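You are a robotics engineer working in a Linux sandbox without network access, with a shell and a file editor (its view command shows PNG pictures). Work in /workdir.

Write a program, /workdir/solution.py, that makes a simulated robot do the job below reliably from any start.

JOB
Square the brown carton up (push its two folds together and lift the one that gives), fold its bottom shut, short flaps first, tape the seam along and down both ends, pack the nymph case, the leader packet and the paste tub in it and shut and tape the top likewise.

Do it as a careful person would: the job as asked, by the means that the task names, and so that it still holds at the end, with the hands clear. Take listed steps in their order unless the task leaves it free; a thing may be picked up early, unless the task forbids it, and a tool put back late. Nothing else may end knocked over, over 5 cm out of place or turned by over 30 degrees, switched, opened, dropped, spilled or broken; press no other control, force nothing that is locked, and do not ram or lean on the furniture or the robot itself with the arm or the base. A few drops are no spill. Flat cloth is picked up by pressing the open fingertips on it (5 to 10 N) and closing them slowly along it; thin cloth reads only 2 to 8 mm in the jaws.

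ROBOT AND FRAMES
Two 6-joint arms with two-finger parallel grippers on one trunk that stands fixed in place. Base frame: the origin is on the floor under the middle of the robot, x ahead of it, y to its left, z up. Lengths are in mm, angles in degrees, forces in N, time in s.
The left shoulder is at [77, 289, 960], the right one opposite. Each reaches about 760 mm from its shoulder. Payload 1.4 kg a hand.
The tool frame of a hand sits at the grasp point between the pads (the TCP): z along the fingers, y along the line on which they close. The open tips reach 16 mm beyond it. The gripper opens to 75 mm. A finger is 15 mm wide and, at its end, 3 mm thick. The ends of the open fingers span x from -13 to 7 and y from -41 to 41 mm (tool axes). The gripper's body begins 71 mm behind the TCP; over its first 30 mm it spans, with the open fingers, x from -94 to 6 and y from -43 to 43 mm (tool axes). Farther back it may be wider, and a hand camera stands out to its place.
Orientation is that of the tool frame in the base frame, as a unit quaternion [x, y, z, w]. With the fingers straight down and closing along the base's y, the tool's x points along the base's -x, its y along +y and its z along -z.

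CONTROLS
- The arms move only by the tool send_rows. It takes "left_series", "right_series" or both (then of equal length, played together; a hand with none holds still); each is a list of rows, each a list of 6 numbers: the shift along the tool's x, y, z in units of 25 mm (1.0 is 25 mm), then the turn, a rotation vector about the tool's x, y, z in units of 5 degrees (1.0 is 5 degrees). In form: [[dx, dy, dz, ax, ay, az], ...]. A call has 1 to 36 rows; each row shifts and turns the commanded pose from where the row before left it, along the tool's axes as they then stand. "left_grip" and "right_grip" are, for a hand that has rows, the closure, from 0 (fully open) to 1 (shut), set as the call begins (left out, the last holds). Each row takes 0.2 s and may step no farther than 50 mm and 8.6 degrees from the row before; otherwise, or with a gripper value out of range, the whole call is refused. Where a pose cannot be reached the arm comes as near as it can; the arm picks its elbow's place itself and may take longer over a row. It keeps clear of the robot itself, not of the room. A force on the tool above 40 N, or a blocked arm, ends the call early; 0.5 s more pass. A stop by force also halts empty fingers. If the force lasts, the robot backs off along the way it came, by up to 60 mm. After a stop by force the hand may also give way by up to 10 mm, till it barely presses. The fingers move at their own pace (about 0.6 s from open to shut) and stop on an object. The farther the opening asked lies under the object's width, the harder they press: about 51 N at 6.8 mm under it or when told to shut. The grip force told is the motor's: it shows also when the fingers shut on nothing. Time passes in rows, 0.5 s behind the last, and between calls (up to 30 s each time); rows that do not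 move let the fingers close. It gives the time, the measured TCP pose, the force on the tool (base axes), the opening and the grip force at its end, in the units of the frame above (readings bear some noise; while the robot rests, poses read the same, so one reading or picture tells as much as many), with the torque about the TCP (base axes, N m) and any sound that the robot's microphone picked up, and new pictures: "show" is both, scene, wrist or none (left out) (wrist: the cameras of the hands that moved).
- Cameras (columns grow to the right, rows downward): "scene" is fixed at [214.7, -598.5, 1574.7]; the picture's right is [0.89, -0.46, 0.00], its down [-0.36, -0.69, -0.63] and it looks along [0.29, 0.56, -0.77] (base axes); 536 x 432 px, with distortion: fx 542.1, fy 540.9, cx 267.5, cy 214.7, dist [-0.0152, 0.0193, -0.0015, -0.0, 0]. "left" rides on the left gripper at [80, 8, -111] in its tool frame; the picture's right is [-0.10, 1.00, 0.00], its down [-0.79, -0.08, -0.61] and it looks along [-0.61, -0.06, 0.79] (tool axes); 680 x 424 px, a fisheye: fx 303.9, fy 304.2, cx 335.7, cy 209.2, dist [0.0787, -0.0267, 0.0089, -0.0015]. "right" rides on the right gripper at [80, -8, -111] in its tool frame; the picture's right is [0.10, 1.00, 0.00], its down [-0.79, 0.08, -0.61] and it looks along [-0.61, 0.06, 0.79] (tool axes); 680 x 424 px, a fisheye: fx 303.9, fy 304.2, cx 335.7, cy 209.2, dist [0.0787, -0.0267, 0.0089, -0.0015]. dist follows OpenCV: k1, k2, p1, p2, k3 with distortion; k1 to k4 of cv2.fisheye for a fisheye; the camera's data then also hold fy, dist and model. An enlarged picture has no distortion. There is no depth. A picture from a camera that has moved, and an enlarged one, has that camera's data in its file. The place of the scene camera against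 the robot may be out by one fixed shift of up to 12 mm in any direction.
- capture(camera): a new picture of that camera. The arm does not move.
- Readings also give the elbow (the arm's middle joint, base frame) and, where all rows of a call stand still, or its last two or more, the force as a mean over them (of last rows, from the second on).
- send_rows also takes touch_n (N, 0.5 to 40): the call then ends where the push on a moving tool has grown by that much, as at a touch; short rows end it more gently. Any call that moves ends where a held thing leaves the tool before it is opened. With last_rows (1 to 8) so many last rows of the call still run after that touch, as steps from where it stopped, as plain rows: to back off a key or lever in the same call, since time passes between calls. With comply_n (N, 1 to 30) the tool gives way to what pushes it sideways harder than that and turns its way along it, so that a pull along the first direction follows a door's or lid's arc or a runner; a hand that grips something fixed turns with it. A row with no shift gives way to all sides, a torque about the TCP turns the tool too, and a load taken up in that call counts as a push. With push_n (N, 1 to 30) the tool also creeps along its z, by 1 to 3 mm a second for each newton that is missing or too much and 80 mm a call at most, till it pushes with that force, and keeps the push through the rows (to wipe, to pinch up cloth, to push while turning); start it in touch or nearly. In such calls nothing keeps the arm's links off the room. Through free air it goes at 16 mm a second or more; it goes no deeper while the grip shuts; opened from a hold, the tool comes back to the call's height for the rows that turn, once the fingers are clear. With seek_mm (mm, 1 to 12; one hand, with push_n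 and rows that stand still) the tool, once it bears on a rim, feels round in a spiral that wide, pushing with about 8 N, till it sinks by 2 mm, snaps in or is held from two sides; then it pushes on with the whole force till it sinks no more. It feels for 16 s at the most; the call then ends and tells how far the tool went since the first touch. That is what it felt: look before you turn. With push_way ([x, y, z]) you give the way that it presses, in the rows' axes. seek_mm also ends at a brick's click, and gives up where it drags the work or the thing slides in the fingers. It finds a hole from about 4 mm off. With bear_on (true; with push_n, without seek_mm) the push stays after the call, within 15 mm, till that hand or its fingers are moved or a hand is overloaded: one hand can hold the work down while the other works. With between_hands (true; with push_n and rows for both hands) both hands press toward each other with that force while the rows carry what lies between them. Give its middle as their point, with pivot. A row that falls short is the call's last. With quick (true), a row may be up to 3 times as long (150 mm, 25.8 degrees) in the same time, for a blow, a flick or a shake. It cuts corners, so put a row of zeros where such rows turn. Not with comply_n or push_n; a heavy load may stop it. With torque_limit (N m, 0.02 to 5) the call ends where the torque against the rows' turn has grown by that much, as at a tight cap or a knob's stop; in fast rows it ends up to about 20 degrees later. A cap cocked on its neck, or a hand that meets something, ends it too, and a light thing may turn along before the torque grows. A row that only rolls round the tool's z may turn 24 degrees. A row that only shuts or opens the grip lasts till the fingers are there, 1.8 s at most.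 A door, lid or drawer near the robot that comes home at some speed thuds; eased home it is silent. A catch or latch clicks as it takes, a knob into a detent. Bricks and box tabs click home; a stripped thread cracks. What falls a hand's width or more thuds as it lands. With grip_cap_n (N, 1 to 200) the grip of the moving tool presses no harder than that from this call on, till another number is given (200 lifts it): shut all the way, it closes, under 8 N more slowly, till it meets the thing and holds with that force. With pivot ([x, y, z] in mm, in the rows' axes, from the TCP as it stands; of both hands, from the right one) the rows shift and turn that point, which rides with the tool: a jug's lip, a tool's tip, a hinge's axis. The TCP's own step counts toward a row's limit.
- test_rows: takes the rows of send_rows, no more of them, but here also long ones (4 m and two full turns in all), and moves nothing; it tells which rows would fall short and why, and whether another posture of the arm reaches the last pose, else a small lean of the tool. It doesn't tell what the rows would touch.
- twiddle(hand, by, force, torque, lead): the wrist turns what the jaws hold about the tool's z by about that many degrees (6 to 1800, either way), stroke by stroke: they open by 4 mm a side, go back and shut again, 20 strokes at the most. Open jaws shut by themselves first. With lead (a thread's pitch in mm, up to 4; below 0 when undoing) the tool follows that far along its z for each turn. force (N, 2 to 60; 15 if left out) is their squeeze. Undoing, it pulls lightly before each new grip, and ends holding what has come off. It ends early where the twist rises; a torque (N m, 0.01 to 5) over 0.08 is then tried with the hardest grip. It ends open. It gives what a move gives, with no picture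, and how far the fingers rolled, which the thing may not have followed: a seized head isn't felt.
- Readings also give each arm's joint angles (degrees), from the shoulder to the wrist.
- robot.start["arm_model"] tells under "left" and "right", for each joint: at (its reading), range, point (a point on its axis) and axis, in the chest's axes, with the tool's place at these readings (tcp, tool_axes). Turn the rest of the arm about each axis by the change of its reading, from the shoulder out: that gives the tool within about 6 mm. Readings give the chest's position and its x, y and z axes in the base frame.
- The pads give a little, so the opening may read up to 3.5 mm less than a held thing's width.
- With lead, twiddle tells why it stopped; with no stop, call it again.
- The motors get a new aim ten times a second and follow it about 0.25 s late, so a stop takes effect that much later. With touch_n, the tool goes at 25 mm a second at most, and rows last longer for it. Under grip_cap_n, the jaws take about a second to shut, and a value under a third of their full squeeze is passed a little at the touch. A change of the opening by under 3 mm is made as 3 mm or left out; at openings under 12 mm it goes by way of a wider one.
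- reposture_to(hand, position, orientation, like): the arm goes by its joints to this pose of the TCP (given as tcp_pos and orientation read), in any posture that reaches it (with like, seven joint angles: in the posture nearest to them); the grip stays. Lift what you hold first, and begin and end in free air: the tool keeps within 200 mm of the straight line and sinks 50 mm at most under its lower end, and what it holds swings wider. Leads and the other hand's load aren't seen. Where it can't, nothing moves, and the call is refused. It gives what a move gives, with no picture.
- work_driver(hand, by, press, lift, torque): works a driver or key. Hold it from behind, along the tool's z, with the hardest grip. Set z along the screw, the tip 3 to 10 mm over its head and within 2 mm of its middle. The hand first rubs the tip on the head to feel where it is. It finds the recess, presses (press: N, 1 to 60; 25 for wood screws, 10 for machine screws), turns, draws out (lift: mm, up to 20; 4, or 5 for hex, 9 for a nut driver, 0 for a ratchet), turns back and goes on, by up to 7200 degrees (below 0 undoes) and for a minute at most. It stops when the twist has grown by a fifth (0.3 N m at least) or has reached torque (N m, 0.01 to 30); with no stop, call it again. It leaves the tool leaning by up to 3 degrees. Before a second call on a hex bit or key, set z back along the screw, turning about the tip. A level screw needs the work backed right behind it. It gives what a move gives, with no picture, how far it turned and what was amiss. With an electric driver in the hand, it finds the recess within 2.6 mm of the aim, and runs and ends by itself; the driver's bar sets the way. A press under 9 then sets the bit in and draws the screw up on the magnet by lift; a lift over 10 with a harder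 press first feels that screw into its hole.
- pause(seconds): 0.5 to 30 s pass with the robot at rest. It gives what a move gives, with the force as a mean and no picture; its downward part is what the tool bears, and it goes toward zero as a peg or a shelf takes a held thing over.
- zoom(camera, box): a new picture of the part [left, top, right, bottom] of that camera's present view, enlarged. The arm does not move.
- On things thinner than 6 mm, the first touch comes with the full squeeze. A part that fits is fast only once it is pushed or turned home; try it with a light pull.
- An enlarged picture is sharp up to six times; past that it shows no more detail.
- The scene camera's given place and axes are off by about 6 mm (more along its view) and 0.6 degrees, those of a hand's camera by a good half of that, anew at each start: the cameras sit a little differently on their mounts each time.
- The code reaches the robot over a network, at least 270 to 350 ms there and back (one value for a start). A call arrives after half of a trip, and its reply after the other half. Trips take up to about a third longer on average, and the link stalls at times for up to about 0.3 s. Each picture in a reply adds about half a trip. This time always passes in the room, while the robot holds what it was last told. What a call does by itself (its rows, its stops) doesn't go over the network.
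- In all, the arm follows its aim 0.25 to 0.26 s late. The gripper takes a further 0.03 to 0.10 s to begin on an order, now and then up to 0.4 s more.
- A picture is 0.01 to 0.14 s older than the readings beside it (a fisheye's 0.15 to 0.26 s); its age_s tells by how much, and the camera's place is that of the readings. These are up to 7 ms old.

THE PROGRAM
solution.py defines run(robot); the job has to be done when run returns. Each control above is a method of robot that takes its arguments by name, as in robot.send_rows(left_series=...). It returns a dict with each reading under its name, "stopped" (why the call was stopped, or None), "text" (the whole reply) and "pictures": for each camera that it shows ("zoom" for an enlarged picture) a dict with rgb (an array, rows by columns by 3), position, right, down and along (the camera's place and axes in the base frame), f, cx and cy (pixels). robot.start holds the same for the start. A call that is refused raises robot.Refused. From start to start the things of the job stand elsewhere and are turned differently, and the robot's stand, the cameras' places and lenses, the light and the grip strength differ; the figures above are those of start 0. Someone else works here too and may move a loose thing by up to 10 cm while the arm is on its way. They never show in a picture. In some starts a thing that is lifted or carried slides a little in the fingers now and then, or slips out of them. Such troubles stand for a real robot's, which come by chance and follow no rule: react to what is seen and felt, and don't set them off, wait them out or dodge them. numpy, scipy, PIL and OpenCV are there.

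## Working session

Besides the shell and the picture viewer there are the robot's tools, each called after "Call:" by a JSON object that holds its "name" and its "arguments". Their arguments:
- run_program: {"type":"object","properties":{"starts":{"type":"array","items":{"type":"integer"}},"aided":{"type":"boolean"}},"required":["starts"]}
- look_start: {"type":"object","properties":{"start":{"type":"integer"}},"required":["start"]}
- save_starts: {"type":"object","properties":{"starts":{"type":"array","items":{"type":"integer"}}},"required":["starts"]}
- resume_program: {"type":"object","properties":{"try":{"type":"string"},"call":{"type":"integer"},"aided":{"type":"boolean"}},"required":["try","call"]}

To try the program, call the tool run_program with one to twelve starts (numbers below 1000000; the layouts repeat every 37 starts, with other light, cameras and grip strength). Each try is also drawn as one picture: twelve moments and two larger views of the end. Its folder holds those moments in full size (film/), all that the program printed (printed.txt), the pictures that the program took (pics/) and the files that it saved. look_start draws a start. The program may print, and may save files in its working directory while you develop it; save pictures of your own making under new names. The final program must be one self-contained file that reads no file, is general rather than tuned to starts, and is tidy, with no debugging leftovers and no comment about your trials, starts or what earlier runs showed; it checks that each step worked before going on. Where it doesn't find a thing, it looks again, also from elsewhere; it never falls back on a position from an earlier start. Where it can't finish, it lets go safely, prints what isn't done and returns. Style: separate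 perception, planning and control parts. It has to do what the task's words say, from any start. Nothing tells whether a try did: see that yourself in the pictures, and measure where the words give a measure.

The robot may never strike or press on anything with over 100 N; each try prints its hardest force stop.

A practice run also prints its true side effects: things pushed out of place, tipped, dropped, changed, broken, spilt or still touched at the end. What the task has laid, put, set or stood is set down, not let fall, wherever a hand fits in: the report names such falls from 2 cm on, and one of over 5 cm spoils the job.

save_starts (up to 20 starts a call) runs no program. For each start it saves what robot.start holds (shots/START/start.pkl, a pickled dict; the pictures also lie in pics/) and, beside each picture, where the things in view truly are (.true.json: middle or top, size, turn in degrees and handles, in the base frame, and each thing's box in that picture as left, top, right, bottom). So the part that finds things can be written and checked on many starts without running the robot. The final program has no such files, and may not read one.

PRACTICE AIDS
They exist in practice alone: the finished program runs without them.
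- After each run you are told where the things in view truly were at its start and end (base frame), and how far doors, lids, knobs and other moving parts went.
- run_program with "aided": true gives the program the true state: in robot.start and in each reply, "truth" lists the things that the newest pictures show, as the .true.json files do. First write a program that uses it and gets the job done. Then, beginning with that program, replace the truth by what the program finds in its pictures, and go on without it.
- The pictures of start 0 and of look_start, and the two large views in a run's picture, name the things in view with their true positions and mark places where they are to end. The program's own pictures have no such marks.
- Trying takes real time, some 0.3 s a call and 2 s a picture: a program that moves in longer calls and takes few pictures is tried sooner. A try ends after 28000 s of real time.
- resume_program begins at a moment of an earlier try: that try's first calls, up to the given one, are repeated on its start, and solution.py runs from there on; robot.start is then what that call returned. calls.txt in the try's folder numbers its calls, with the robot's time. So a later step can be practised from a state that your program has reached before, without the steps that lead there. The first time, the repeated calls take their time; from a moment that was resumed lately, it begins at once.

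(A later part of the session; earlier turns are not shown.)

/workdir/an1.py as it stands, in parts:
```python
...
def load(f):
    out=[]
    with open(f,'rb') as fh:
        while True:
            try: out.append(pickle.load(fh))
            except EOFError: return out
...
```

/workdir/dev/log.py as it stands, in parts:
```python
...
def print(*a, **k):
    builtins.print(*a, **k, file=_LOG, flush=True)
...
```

View /workdir/view/z.png

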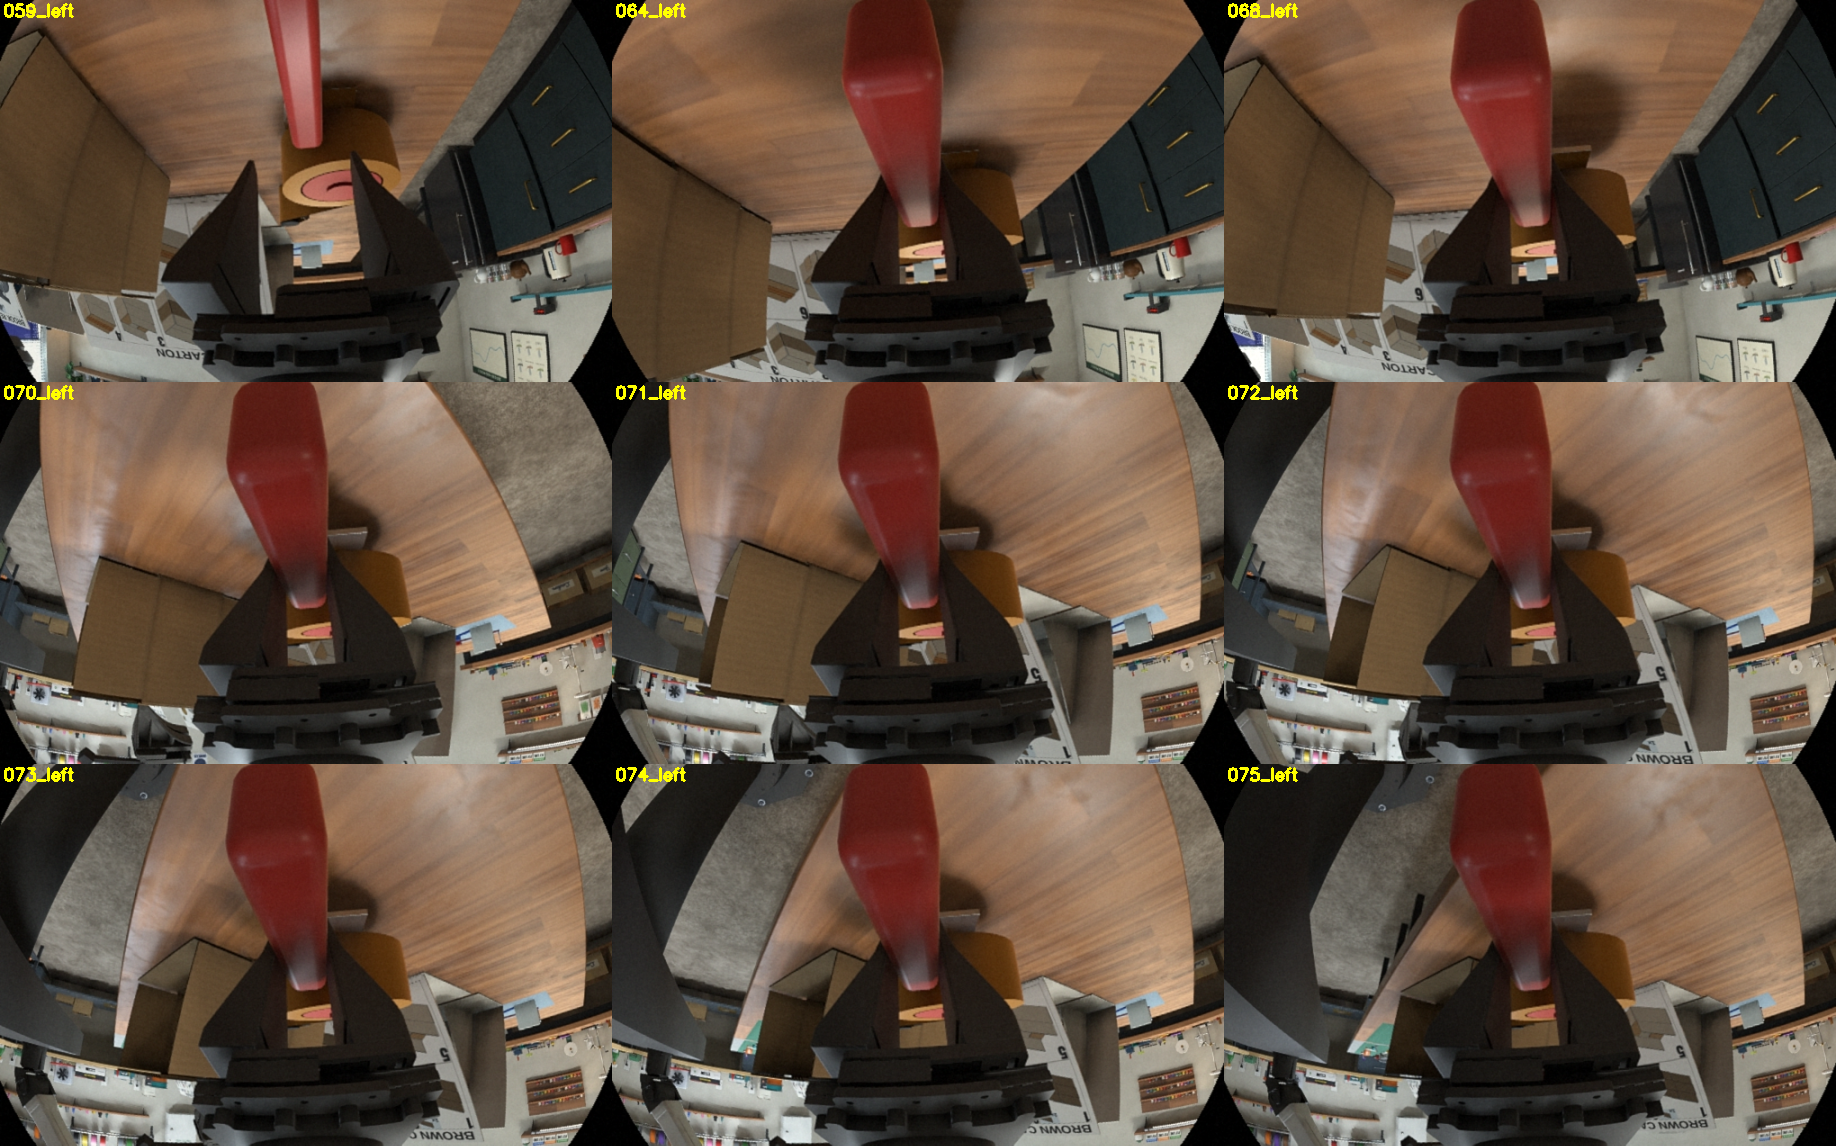

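```bash
cd /workdir; ls; ls runs; wc -l dev/*.py
```

```text
__pycache__
an1.py
dev
hs.py
kin_test.py
kin_test2.py
lg.sh
mk.sh
montage.py
ortho.py
pics
runs
shots
solution.py
start0
tab.py
tab2.py
view
003_start2
004_start2
005_start2
006_start2
007_start10
008_start10
009_start16
010_start20
011_start20
012_start20
013_start20
   69 dev/base.py
   38 dev/log.py
   55 dev/mot.py
   29 dev/sq.py
   29 dev/x.py
  220 total
```

```bash
cd /workdir; cat dev/base.py dev/log.py dev/mot.py
```

```text
import math
import numpy as np
import cv2
from scipy.spatial.transform import Rotation
np.set_printoptions(precision=1, suppress=True, linewidth=200)

X, Y, Z = np.eye(3)
def vec(*a): return np.array(a, float)
def unit(v):
    v = np.asarray(v, float); return v / np.linalg.norm(v)
def rot(axis, deg): return Rotation.from_rotvec(unit(axis) * math.radians(deg)).as_matrix()
def rotvec(R): return np.degrees(Rotation.from_matrix(R).as_rotvec())
def from_rotvec(v): return Rotation.from_rotvec(np.radians(v)).as_matrix()
def frame(z, x):
    z = unit(z); x = np.asarray(x, float); x = unit(x - z * (x @ z))
    return np.column_stack([x, np.cross(z, x), z])
DOWN = frame(-Z, -X)
LIMITS = np.array([[-148, 173], [-88, 118], [2, 175], [-88, 88], [2, 178], [-118, 118]], float)
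SIDE = {'left': 1.0, 'right': -1.0}

def ik(hand, p, R):
    """joint angles (6) and the least margin to a limit in degrees (negative: not reachable)"""
    s = SIDE[hand]
    w = p - 166.3 * R[:, 2] - 44.0 * R[:, 0] - vec(60, 300 * s, 960)
    az = math.atan2(w[1], w[0])
    Ra = rot(Z, math.degrees(az))
    Rl = Ra.T @ R
    z = Rl[:, 2]
    yaw = math.asin(np.clip(z[1], -1, 1))
    pitch = math.atan2(-z[2], z[0])
    if pitch < -math.pi / 2: pitch += 2 * math.pi
    r = math.hypot(w[0], w[1]) - 20 - 74 * math.cos(pitch)
    h = w[2] + 74 * math.sin(pitch)
    d = math.hypot(r, h); a, b = 264.0, math.hypot(245, 60)
    c = (a * a + b * b - d * d) / (2 * a * b)
    inner = math.acos(np.clip(c, -1, 1))
    lift = math.atan2(h, r) + math.acos(np.clip((a * a + d * d - b * b) / (2 * a * d), -1, 1))
    q2 = 90 - math.degrees(lift)
    q3 = 180 - math.degrees(inner) + math.degrees(math.atan2(60, 245))
    q4 = math.degrees(pitch) - q2 - (q3 - 90)
    R0 = rot(Y, math.degrees(pitch)) @ rot(Z, math.degrees(yaw)) @ frame(X, -Z)
    Rr = R0.T @ Rl
    roll = math.degrees(math.atan2(Rr[1, 0], Rr[0, 0]))
    q = vec(-s * math.degrees(az), q2, q3, q4, 90 + s * math.degrees(yaw), -s * roll)
    margin = min(np.min(q - LIMITS[:, 0]), np.min(LIMITS[:, 1] - q), (a + b - d) * 1.0)
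    return q, margin

def fk(hand, q):
    s = SIDE[hand]
    R = rot(Z, -s * q[0]); p = vec(60, 300 * s, 960) + R @ vec(20, 0, 0); pts = [p]
    R = R @ rot(Y, q[1]); p = p + R @ vec(0, 0, 264); pts.append(p)
    R = R @ rot(Y, q[2] - 90); p = p + R @ vec(245, 0, 60); pts.append(p)
    R = R @ rot(Y, q[3]); p = p + R @ vec(74, 0, 0); pts.append(p)
    R = R @ rot(Z, s * (q[4] - 90)) @ rot(X, -s * q[5]) @ frame(X, -Z)
    return p + R @ vec(44, 0, 166.3), R, pts

STIFF = vec(300, 300, 300, 38, 13, 10)
def jac(h, q):
    p, R, _ = fk(h, q); J = np.zeros((6, 6))
    for i in range(6):
        d = np.zeros(6); d[i] = 0.01
        p2, R2, _ = fk(h, q + d)
        J[:3, i] = (p2 - p) / 1000 / np.radians(0.01); J[3:, i] = rotvec(R2 @ R.T) / 0.01
    return J
def pressing(h, p, R, push, lever=vec(0, 0, 0)):
    """the command with which the hand stands at (p, R) and pushes with that force, at p + lever"""
    q, _ = ik(h, p, R)
    tau = jac(h, q).T @ np.r_[push, np.cross(lever / 1000, push)]
    return fk(h, q + np.degrees(tau / STIFF))[:2]
import builtins
_LOG = open('log.txt', 'w')
def print(*a, **k):
    builtins.print(*a, **k, file=_LOG, flush=True)
def project(pic, P):
    P = np.atleast_2d(np.asarray(P, float)) - np.asarray(pic['position'], float)
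    c = P @ np.array([pic['right'], pic['down'], pic['along']], float).T
    x, y = c[:, 0] / c[:, 2], c[:, 1] / c[:, 2]
    d = pic.get('dist')
    if d is not None and pic.get('model') == 'fisheye':
        r = np.hypot(c[:, 0], c[:, 1]) + 1e-9; t = np.arctan2(r, c[:, 2])
        s = t * (1 + d[0] * t**2 + d[1] * t**4 + d[2] * t**6 + d[3] * t**8) / r
        x, y = c[:, 0] * s, c[:, 1] * s
    elif d is not None:
        r2 = x * x + y * y; k = 1 + d[0] * r2 + d[1] * r2**2 + d[4] * r2**3
        x, y = x * k + 2 * d[2] * x * y + d[3] * (r2 + 2 * x * x), y * k + d[2] * (r2 + 2 * y * y) + 2 * d[3] * x * y
    return np.column_stack([pic['cx'] + pic['f'] * x, pic['cy'] + pic.get('fy', pic['f']) * y])
def zoom_at(robot, pic, cam, P, half):
    u, v = project(pic, P)[0]
    H, W = pic['rgb'].shape[:2]
    a = half * W / H
    u = min(max(u, a), W - a); v = min(max(v, half), H - half)
    return robot.zoom(camera=cam, box=[int(u - a), int(v - half), int(u + a), int(v + half)])
def truth(r):
    return {t['name'].replace('brown carton', 'c').replace(' flap', '').replace('bottom', 'b').replace('top', 't'): t for t in r.get('truth', [])}
def tr(r, tag=''):
    T = truth(r); s = []
    f = lambda n: (f"{T[n]['now']:.1f}" if n in T else '-')
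    s.append('walls ' + '/'.join(f('c ' + w + ' wall') for w in ('left', 'right', 'back')))
    for e in 'bt': s.append(e + ' l/r/f/b ' + '/'.join(f(f'c {w} {e}') for w in ('left', 'right', 'front', 'back')))
    for n in ('c', 'red tape gun'):
        if n in T: t = T[n]; s.append(f"{n[-3:]}={[int(v) for v in t['centre']]} y{t['yaw']:.0f} t{t.get('tilt')}")
    print('   T', tag, ' | '.join(s))

import pickle
HIST = open('hist.pkl', 'wb')
def record(**k):
    pickle.dump(k, HIST); HIST.flush()
def I(v): return ','.join(str(int(round(x))) for x in v)
class Rig:
    def __init__(self, robot):
        self.robot = robot
        self.last = robot.start
        self.n = 0; self.quiet = False
        self.cmd = {h: self.pose(h) for h in SIDE}
    def pose(self, h):
        r = self.last
        return np.array(r[h + '_tcp_pos'], float), Rotation.from_quat(r[h + '_orientation']).as_matrix()
    def force(self, h): return np.array(self.last[h + '_force'], float)
    def rows(self, h, path):
        p, R = self.cmd[h]; out = []
        for q, S in path:
            out.append([float(v) for v in np.r_[R.T @ (q - p) / 25, rotvec(R.T @ S) / 5]])
            p, R = q, S
        return out
    def play(self, paths, grips=None, **kw):
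        args = {h + '_series': self.rows(h, paths[h]) for h in paths}
        for h, g in (grips or {}).items(): args[h + '_grip'] = float(g)
        r = self.robot.send_rows(**args, **kw)
        self.n += 1
        self.last = r
        for h in paths: self.cmd[h] = paths[h][-1]
        record(cmd=dict(self.cmd), r={k: v for k, v in r.items() if k != 'pictures'})
        if not self.quiet: self.show(paths)
        return r
    def show(self, hands, tag=''):
        r = self.last
        for h in hands:
            p, R = self.pose(h); c, C = self.cmd[h]
            print(f"#{self.n} t={r['clock']:.0f} {tag}{h[0]} p={I(p)} dp={I(p-c)} dr={I(rotvec(R@C.T))} F={I(self.force(h))} w={r[h+'_gripper_width']:.0f}", ('STOP ' + str(r['stopped'])) if r['stopped'] else '')
    def line(self, h, p, R, step=30, turn=7, n=None):
        p0, R0 = self.cmd[h]
        w = rotvec(R0.T @ R)
        n = n or max(1, math.ceil(max(np.linalg.norm(p - p0) / step, np.linalg.norm(w) / turn)))
        return [(p0 + (p - p0) * k / n, R0 @ from_rotvec(w * k / n)) for k in range(1, n + 1)]
    def go(self, h, p, R=None, grip=None, step=30, turn=7, **kw):
        p = np.array(p, float); R = self.cmd[h][1] if R is None else R
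        return self.play({h: self.line(h, p, R, step, turn)}, None if grip is None else {h: grip}, **kw)
    def resync(self, h, a, b):
        """after a stop: the command lies on the line a-b, as far along as the tool got"""
        p, R = self.pose(h); d = b[0] - a[0]
        t = float(np.clip((p - a[0]) @ d / max(d @ d, 1e-9), 0, 1))
        self.cmd[h] = (a[0] + t * d, a[1] @ from_rotvec(t * rotvec(a[1].T @ b[1])))
    def touch(self, h, p, n=4, **kw):
        a = self.cmd[h]; b = (np.array(p, float), a[1])
        r = self.play({h: self.line(h, *b, step=10)}, touch_n=n, **kw)
        if r['stopped']: self.resync(h, a, b)
        return r
    def both(self, goals, grips=None, step=30, turn=7, **kw):
        n = max(len(self.line(h, np.array(goals[h][0], float), goals[h][1], step, turn)) for h in goals)
        return self.play({h: self.line(h, np.array(goals[h][0], float), goals[h][1], n=n) for h in goals}, grips, **kw)
    def snap(self, tag=''):
        r = self.robot.capture(camera='scene'); tr(r, tag); return r
```

```bash
cd /workdir; cat dev/sq.py dev/x.py; cat mk.sh lg.sh montage.py ortho.py
```

```text
def square_exp(g, c, upto=(20,40,65,90), zr=3):
    RR={'left':rot(X,-35)@DOWN,'right':rot(X,35)@DOWN}
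    def at(h,tip): return tip-16*RR[h][:,2],RR[h]
    def tipof(h): p,R=g.pose(h); return p+16*R[:,2]
    g.quiet=True
    g.both({'left':at('left',c+vec(0,110,100)),'right':at('right',c+vec(0,-300,100))},{'left':1,'right':1})
    g.both({'left':at('left',c+vec(0,110,25)),'right':at('right',c+vec(0,-300,20))})
    zt={}
    for h in SIDE:
        g.touch(h,g.cmd[h][0]-vec(0,0,40),3); zt[h]=tipof(h)[2]
    g.go('left',*at('left',vec(c[0],c[1]+60,zt['left']+1)),step=8)
    g.go('right',*at('right',vec(c[0],c[1]-295,zt['right']+zr+3)),step=8)
    g.go('right',g.cmd['right'][0]+vec(0,3,zt['right']+zr-tipof('right')[2]),step=8)
    g.touch('right',g.cmd['right'][0]+vec(0,40,0),3)
    tip={h:tipof(h) for h in SIDE}; print(zt,tip)
    for k,(F,lift) in enumerate([(5,0),(10,0),(12,6),(15,12),(15,24)]):
        want={h:at(h,tip[h]+vec(0,0,lift if h=='right' else 0)) for h in SIDE}
        r=g.both({h:pressing(h,*want[h],vec(0,-SIDE[h]*F,-2 if h=='left' else 0),16*RR[h][:,2]) for h in SIDE},step=4,turn=2)
        print(F,lift,tipof('left'),tipof('right'),g.force('left'),g.force('right'))
    g.quiet=False
    g.snap()
    B=vec(c[0],tip['right'][1]+143,zt['right']+1)
    def arc(a,rad): return B+vec(0,-rad*math.cos(math.radians(a)),rad*math.sin(math.radians(a)))
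    g.both({'left':pressing('left',*at('left',tip['left']),vec(0,-3,-2)),'right':at('right',arc(12,130))},step=4,turn=2)
    prev=12
    for a in upto:
        g.play({'right':[at('right',arc(b,130)) for b in np.linspace(prev,a,6)[1:]]}); prev=a
        g.snap(a)
    return arc,at
def run(robot):
    g=Rig(robot)
    g.both({'left':(g.cmd['left'][0]+vec(0,20,130),g.cmd['left'][1]),'right':(g.cmd['right'][0]+vec(0,0,60),g.cmd['right'][1])})
    RG=rot(Y,-30)@DOWN
    RR=rot(X,35)@DOWN
    g.both({'left':(vec(390,398,830),RG),'right':(vec(410,60,920),RR)},{'left':0.3})
    def settle(h,p,R,n=2):
        for i in range(n):
            q,S=g.pose(h); c,C=g.cmd[h]
            g.go(h,c+(p-q)*0.8,from_rotvec(0.8*rotvec(R@S.T))@C)
    g.go('left',vec(390,398,800),RG,show='wrist')
    g.go('left',vec(390,398,756),RG,step=15); settle('left',vec(390,398,756),RG,1)
    g.go('left',g.cmd['left'][0],grip=1); g.go('left',g.cmd['left'][0],show='wrist')
    P0,R0=g.pose('left')
    roller=R0.T@(vec(595.5,364.5,759)-P0); G=R0.T
    print(roller)
    g.go('left',g.cmd['left'][0]+vec(0,0,50),step=8)
    r=robot.pause(seconds=1); print(r['left_mean force'],r['left_moment'])
    r=robot.capture(camera='left'); tr(r)
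    g.touch('right',vec(410,60,860),6)
    def gun(pos,yaw):
        R=rot(Z,yaw)@G.T
        return pos-R@roller,R
    # wall: point and directions
    w0=vec(426,233,815); n=rot(Z,-5)@Y; t=rot(Z,-5)@-X
    g.go('left',*gun(w0-t*110+n*50,-50),step=15,turn=4,show='both'); tr(g.last)
    g.touch('left',gun(w0-t*110-n*10,-50)[0],4,show='wrist'); print(g.last['text'][-300:])
    for k in range(4):
        g.go('left',g.cmd['left'][0]+t*35-n*(8 if k==0 else 0),step=7,show='both'); tr(g.last); print(g.last['text'][-150:])
#!/bin/bash
cd /workdir; for f in "$@"; do cat dev/$f.py; echo; done > solution.py; python3 -m py_compile solution.py
#!/bin/bash
d=$(ls -d /workdir/runs/* | tail -1); [ -n "$1" ] && d=$(ls -d /workdir/runs/$1*)
sed 's/STOP stopped in row/STOP row/; s/the force on the tool changed by as much as was asked.*/touch/; s/\[ */[/g; s/  */ /g' $d/log.txt | cut -c1-${W:-220}
import sys, cv2, numpy as np
def montage(files, out, cols=4, scale=1.0, labels=None):
    ims=[]
    for i,f in enumerate(files):
        im=cv2.imread(f) if isinstance(f,str) else f
        im=cv2.resize(im,None,fx=scale,fy=scale,interpolation=cv2.INTER_AREA if scale<1 else cv2.INTER_CUBIC)
        if labels: cv2.putText(im,str(labels[i]),(3,16),cv2.FONT_HERSHEY_SIMPLEX,0.55,(0,255,255),2)
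        ims.append(im)
    h=max(i.shape[0] for i in ims); w=max(i.shape[1] for i in ims)
    rows=(len(ims)+cols-1)//cols
    M=np.zeros((rows*h,cols*w,3),np.uint8)
    for i,im in enumerate(ims):
        M[(i//cols)*h:(i//cols)*h+im.shape[0],(i%cols)*w:(i%cols)*w+im.shape[1]]=im
    cv2.imwrite(out,M)
if __name__=='__main__':
    out=sys.argv[1]; cols=int(sys.argv[2]); sc=float(sys.argv[3]); fs=sys.argv[4:]
    montage(fs,out,cols,sc,[f.split('/')[-1][:-4] for f in fs])
import sys,json; sys.path.insert(0,'dev')
from base import *
src=open('dev/log.py').read(); exec(src[src.index('def project'):src.index('def zoom_at')])
def loadpic(f):
    p=json.load(open(f[:-4]+'.json')); p['rgb']=cv2.imread(f)[:,:,::-1].copy(); return p
def ortho(p,x0,x1,y0,y1,z,s=3,grid=20):
    xs=np.arange(x0,x1,1/s); ys=np.arange(y1,y0,-1/s)
    G=np.stack(np.broadcast_arrays(xs[None,:],ys[:,None],z),-1).reshape(-1,3)
    uv=project(p,G).reshape(len(ys),len(xs),2).astype(np.float32)
    im=cv2.remap(p['rgb'][:,:,::-1].copy(),uv[...,0],uv[...,1],cv2.INTER_LINEAR)
    for x in range(int(np.ceil(x0/grid))*grid,x1,grid):
        u=int((x-x0)*s); cv2.line(im,(u,0),(u,10),(0,255,255),1); cv2.putText(im,str(x),(u-12,22),0,0.4,(0,255,255),1)
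        for y in range(int(np.ceil(y0/grid))*grid,y1,grid): cv2.circle(im,(u,int((y1-y)*s)),1,(0,255,255),-1)
    for y in range(int(np.ceil(y0/grid))*grid,y1,grid): cv2.putText(im,str(y),(2,int((y1-y)*s)+4),0,0.4,(0,255,255),1)
    return im
```

View /workdir/start0/pics/000_scene.png

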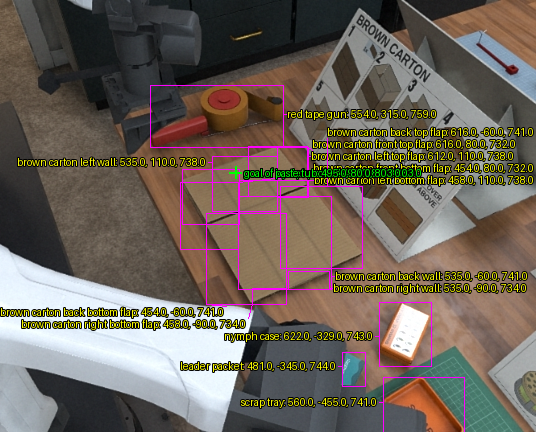

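```bash
cd /workdir; ls runs/013_start20 runs/013_start20/pics runs/013_start20/film; ./lg.sh 013; cat shots/20/pics/000_scene.true.json | python3 -c "
import json,sys
for t in json.load(sys.stdin): print(t)
" | cut -c1-600
```

```text
runs/013_start20:
calls.txt
film
film.png
hist.pkl
log.txt
pics
printed.txt
solution.py

runs/013_start20/film:
00_0s.png
01_13s.png
02_26s.png
03_48s.png
04_66s.png
05_84s.png
06_92s.png
07_103s.png
08_116s.png
09_130s.png
10_135s.png
11_137s.png

runs/013_start20/pics:
056_scene.json
056_scene.png
059_left.json
059_left.png
064_left.json
064_left.png
068_left.json
068_left.png
070_left.json
070_left.png
070_scene.json
070_scene.png
071_left.json
071_left.png
072_left.json
072_left.png
072_scene.json
072_scene.png
073_left.json
073_left.png
073_scene.json
073_scene.png
074_left.json
074_left.png
074_scene.json
074_scene.png
075_left.json
075_left.png
075_scene.json
075_scene.png
#1 t=105 l p=439,278,873 dp=4,-3,-4 dr=0,0,1 F=1,-1,-1 w=0 
#1 t=105 r p=429,-87,938 dp=3,0,-3 dr=0,-1,0 F=0,0,-1 w=0 
#2 t=107 l p=383,390,827 dp=-7,-8,-3 dr=-2,2,0 F=2,0,-2 w=53 
#2 t=107 r p=406,59,924 dp=-4,-1,4 dr=1,0,1 F=-2,-1,0 w=0 
#3 t=108 l p=385,394,801 dp=-5,-4,1 dr=-1,2,0 F=0,0,0 w=53 
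#4 t=110 l p=387,394,756 dp=-3,-4,0 dr=-1,1,0 F=-1,0,1 w=53 
#5 t=111 l p=391,398,756 dp=-1,-4,0 dr=-1,1,1 F=0,-1,2 w=53 
#6 t=112 l p=391,398,756 dp=-1,-3,0 dr=0,1,0 F=-2,0,4 w=22 
#7 t=113 l p=391,398,756 dp=-1,-3,0 dr=-1,1,0 F=-2,0,3 w=22 
[-177.8 -34. 100.4]
#8 t=116 l p=382,396,799 dp=-11,-5,-7 dr=-1,3,1 F=1,0,-6 w=22 
[0.84, -0.18, -5.86] [-0.09, 0.31, 0.04]
 T walls 87.2/87.2/92.8 | b l/r/f/b 0.0/-0.0/0.6/0.0 | t l/r/f/b 1.3/-0.0/0.4/-1.0 | c=[417, 133, 732] y-95 t0 | gun=[442, 414, 797] y0 t4
#9 t=121 r p=409,64,893 dp=-1,4,33 dr=2,0,1 F=-1,-1,0 w=0 STOP row 5 (right hand): touch
#10 t=124 l p=417,451,800 dp=-17,0,-12 dr=1,5,2 F=-2,-1,-3 w=22 
 T walls 87.2/87.2/92.8 | b l/r/f/b 0.0/-0.0/0.6/0.0 | t l/r/f/b 1.3/-0.0/-/-1.0 | c=[417, 133, 732] y-95 t0 | gun=[470, 418, 790] y-48 t7
#11 t=128 l p=408,389,798 dp=-21,-2,-15 dr=0,6,1 F=3,2,-5 w=22 
 angles: [33.8, 43.1, 0.0, 73.4, 41.2, 60.6, 39.1]
right_elbow: [227.0, -189.1, 1152.9]
left joints allow a turn about the tool's z of: [50.0, -190.0]
chest position: [0.3, -0.1, 960.1]
chest axes: [[1.0, 0.0, -0.0001], [0.0, 1.0, -0.0001], [0.0001, 0.0001, 1.0]]
stops so far: 1, the hardest at 50 N
#12 t=130 l p=373,382,801 dp=-21,-4,-11 dr=0,6,2 F=2,1,-4 w=22 
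 T walls 77.4/77.4/102.6 | b l/r/f/b 0.0/-0.0/0.6/0.0 | t l/r/f/b 1.3/-0.0/-/-1.0 | c=[414, 113, 732] y-102 t0 | gun=[426, 349, 792] y-49 t7
-200.0]
chest position: [0.2, -0.1, 960.1]
chest axes: [[1.0, 0.0, -0.0001], [0.0, 1.0, 0.0], [0.0001, 0.0, 1.0]]
stops so far: 1, the hardest at 50 N
#13 t=132 l p=338,387,803 dp=-20,-2,-9 dr=0,6,2 F=2,2,-4 w=22 
 T walls 77.0/77.0/103.0 | b l/r/f/b 0.0/-0.0/0.6/0.0 | t l/r/f/b 1.3/-0.0/-/-1.0 | c=[413, 112, 732] y-102 t0 | gun=[391, 355, 793] y-49 t7

chest position: [0.2, -0.1, 960.1]
chest axes: [[1.0, 0.0, -0.0001], [0.0, 1.0, -0.0001], [0.0001, 0.0001, 1.0]]
stops so far: 1, the hardest at 50 N
#14 t=135 l p=306,392,805 dp=-18,-1,-7 dr=1,6,2 F=3,0,-5 w=22 
 T walls 76.9/76.9/103.1 | b l/r/f/b 0.0/-0.0/0.6/0.0 | t l/r/f/b 1.3/-0.0/-/-1.0 | c=[413, 112, 732] y-102 t0 | gun=[358, 360, 796] y-49 t7
-210.0]
chest position: [0.2, -0.1, 960.1]
chest axes: [[1.0, 0.0, 0.0], [0.0, 1.0, -0.0001], [0.0, 0.0001, 1.0]]
stops so far: 1, the hardest at 50 N
#15 t=137 l p=271,396,807 dp=-18,0,-5 dr=1,5,2 F=2,1,-5 w=22 
 T walls 76.3/76.3/103.7 | b l/r/f/b 0.0/-0.0/0.6/0.0 | t l/r/f/b 1.3/-0.0/-/-1.0 | c=[412, 110, 732] y-101 t0 | gun=[323, 365, 798] y-49 t8
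-200.0]
chest position: [0.2, -0.1, 960.1]
chest axes: [[1.0, 0.0, 0.0], [0.0, 1.0, -0.0001], [0.0, 0.0001, 1.0]]
stops so far: 1, the hardest at 50 N
time_s
things
```

```bash
cd /workdir; python3 montage.py view/m.png 3 1 runs/013_start20/pics/07[0-5]_scene.png runs/013_start20/film/11_137s.png; python3 -c "
import json
for t in json.load(open('shots/20/pics/000_scene.true.json'))['things']: print(t)
" | cut -c1-500
```

```text
{'name': 'brown carton', 'centre': [435.0, 180.0, 732.0], 'size': [200.0, 91.0, 4.0], 'yaw': -90.0, 'tilt': 0, 'foot_top_z': [730.0, 733.0], 'box': [187, 301, 272, 366]}
{'name': 'nymph case', 'centre': [571.0, -183.0, 743.0], 'size': [96.0, 56.0, 26.0], 'yaw': -118.0, 'tilt': 0, 'foot_top_z': [730.0, 756.0], 'box': [249, 146, 276, 178]}
{'name': 'brown carton inside', 'top': [395.0, 180.0, 803.0], 'size': [188.0, 128.0], 'yaw': -90.0}
{'name': 'leader packet', 'centre': [448.0, -245.0, 744.0], 'size': [80.0, 52.0, 28.0], 'yaw': -86.0, 'tilt': 0, 'foot_top_z': [730.0, 758.0], 'box': [337, 149, 347, 163]}
{'name': 'paste tub', 'centre': [355.0, -228.0, 746.0], 'size': [45.0, 45.0, 32.0], 'yaw': 38.0, 'tilt': 0, 'foot_top_z': [730.0, 762.0], 'box': [355, 170, 376, 194]}
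{'name': 'spool nut', 'centre': [460.0, -555.0, 775.0], 'size': [16.0, 16.0, 18.0], 'yaw': -90.0, 'tilt': 0, 'foot_top_z': [766.0, 784.0]}
{'name': 'reel spool', 'centre': [460.0, -555.0, 759.0], 'size': [59.0, 59.0, 37.0], 'yaw': -130.0, 'tilt': 0, 'foot_top_z': [741.0, 778.0]}
{'name': 'reel frame', 'centre': [466.0, -555.0, 754.0], 'size': [60.0, 72.0, 38.0], 'yaw': -90.0, 'tilt': 0, 'foot_top_z': [735.0, 773.0]}
{'name': 'scrap tray', 'centre': [460.0, -355.0, 741.0], 'size': [100.0, 80.0, 22.0], 'yaw': -87.0, 'tilt': 0, 'foot_top_z': [730.0, 752.0], 'box': [339, 130, 360, 155]}
{'name': 'brown carton front bottom flap', 'centre': [354.0, 180.0, 732.0], 'handles': [[326.0, 212.0, 732.0]], 'moves': 'turns', 'axis': [0.0, 1.0, 0.0], 'pivot': [389.0, 180.0, 732.0], 'now': 0.0, 'shut_open': [90.0, 0.0], 'box': [232, 296, 318, 386]}
{'name': 'brown carton left bottom flap', 'centre': [358.0, 210.0, 738.0], 'handles': [[330.0, 188.0, 739.0]], 'moves': 'turns', 'axis': [0.0, -1.0, 0.03], 'pivot': [393.0, 210.0, 738.0], 'now': 0.0, 'shut_open': [90.0, 0.0], 'box': [229, 301, 302, 383]}
{'name': 'brown carton back bottom flap', 'centre': [354.0, 40.0, 741.0], 'handles': [[326.0, 8.0, 741.0]], 'moves': 'turns', 'axis': [0.0, -1.0, 0.0], 'pivot': [389.0, 40.0, 741.0], 'now': 0.0, 'shut_open': [90.0, 0.0], 'box': [272, 232, 348, 317]}
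{'name': 'brown carton right bottom flap', 'centre': [358.0, 10.0, 734.0], 'handles': [[330.0, 32.0, 733.0]], 'moves': 'turns', 'axis': [0.0, 1.0, -0.03], 'pivot': [393.0, 10.0, 734.0], 'now': -0.0, 'shut_open': [90.0, 0.0]}
{'name': 'brown carton left wall', 'centre': [435.0, 210.0, 738.0], 'moves': 'turns', 'axis': [-1.0, 0.0, 0.0], 'pivot': [435.0, 140.0, 739.0], 'now': 2.0, 'shut_open': [90.0, 0.0], 'box': [189, 280, 269, 365]}
{'name': 'brown carton back wall', 'centre': [435.0, 40.0, 741.0], 'moves': 'turns', 'axis': [-1.0, 0.0, 0.0], 'pivot': [435.0, -60.0, 739.0], 'now': 178.0, 'shut_open': [90.0, 0.0], 'box': [229, 222, 304, 302]}
{'name': 'brown carton right wall', 'centre': [435.0, 10.0, 734.0], 'moves': 'turns', 'axis': [-1.0, 0.0, 0.0], 'pivot': [435.0, 80.0, 733.0], 'now': 2.0, 'shut_open': [90.0, 0.0]}
```

View /workdir/view/m.png

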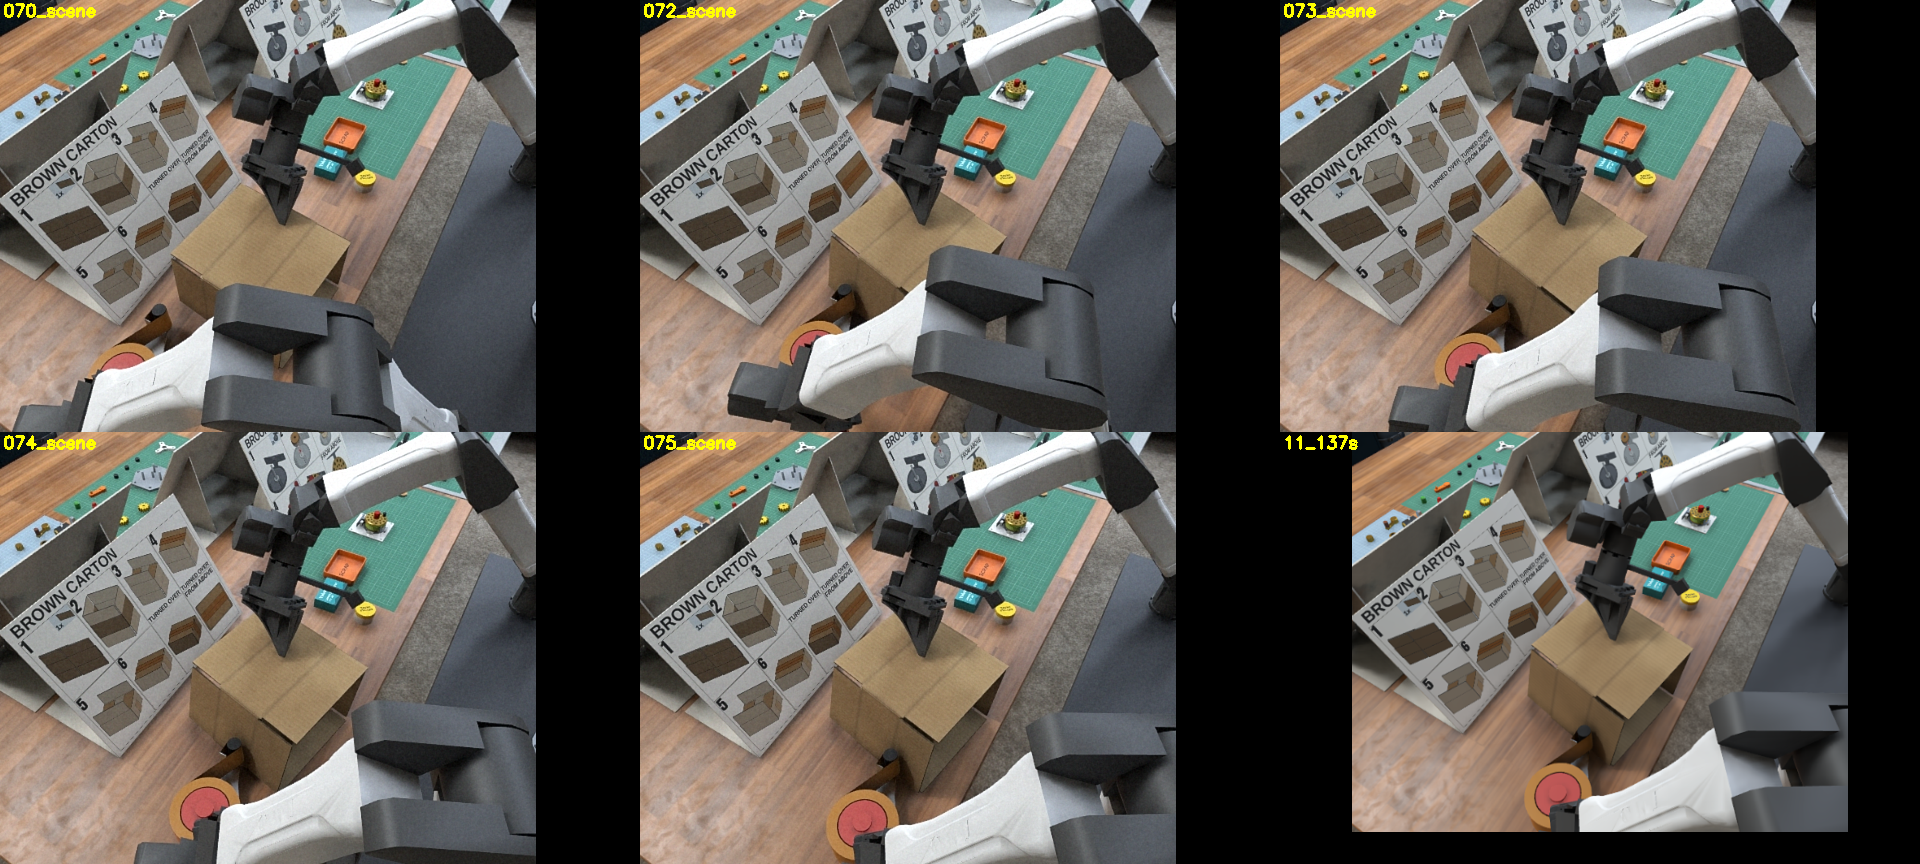

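```bash
cd /workdir; ls -t view | head -40; ls runs/*/pics | grep -i zoom | head -40; for d in runs/*; do echo $d $(ls $d/pics | grep -c zoom); done
```

```text
m.png
z.png
m1.png
m0.png
001_zoom.json
001_zoom.png
002_zoom.json
002_zoom.png
003_zoom.json
003_zoom.png
004_zoom.json
004_zoom.png
005_zoom.json
005_zoom.png
006_zoom.json
006_zoom.png
007_zoom.json
007_zoom.png
008_zoom.json
008_zoom.png
014_zoom.json
014_zoom.png
017_zoom.json
017_zoom.png
020_zoom.json
020_zoom.png
023_zoom.json
023_zoom.png
026_zoom.json
026_zoom.png
029_zoom.json
029_zoom.png
031_zoom.json
031_zoom.png
002_zoom.json
002_zoom.png
005_zoom.json
005_zoom.png
007_zoom.json
007_zoom.png
010_zoom.json
010_zoom.png
012_zoom.json
012_zoom.png
runs/003_start2 16
runs/004_start2 14
runs/005_start2 12
runs/006_start2 0
runs/007_start10 0
runs/008_start10 8
runs/009_start16 0
runs/010_start20 0
runs/011_start20 0
runs/012_start20 0
runs/013_start20 0
```

```bash
cd /workdir; python3 montage.py view/m.png 4 0.7 runs/003_start2/pics/*zoom.png runs/004_start2/pics/*zoom.png; python3 -c "
import cv2; print(cv2.imread('view/m.png').shape)"
```

```text
(1216, 1500, 3)
```

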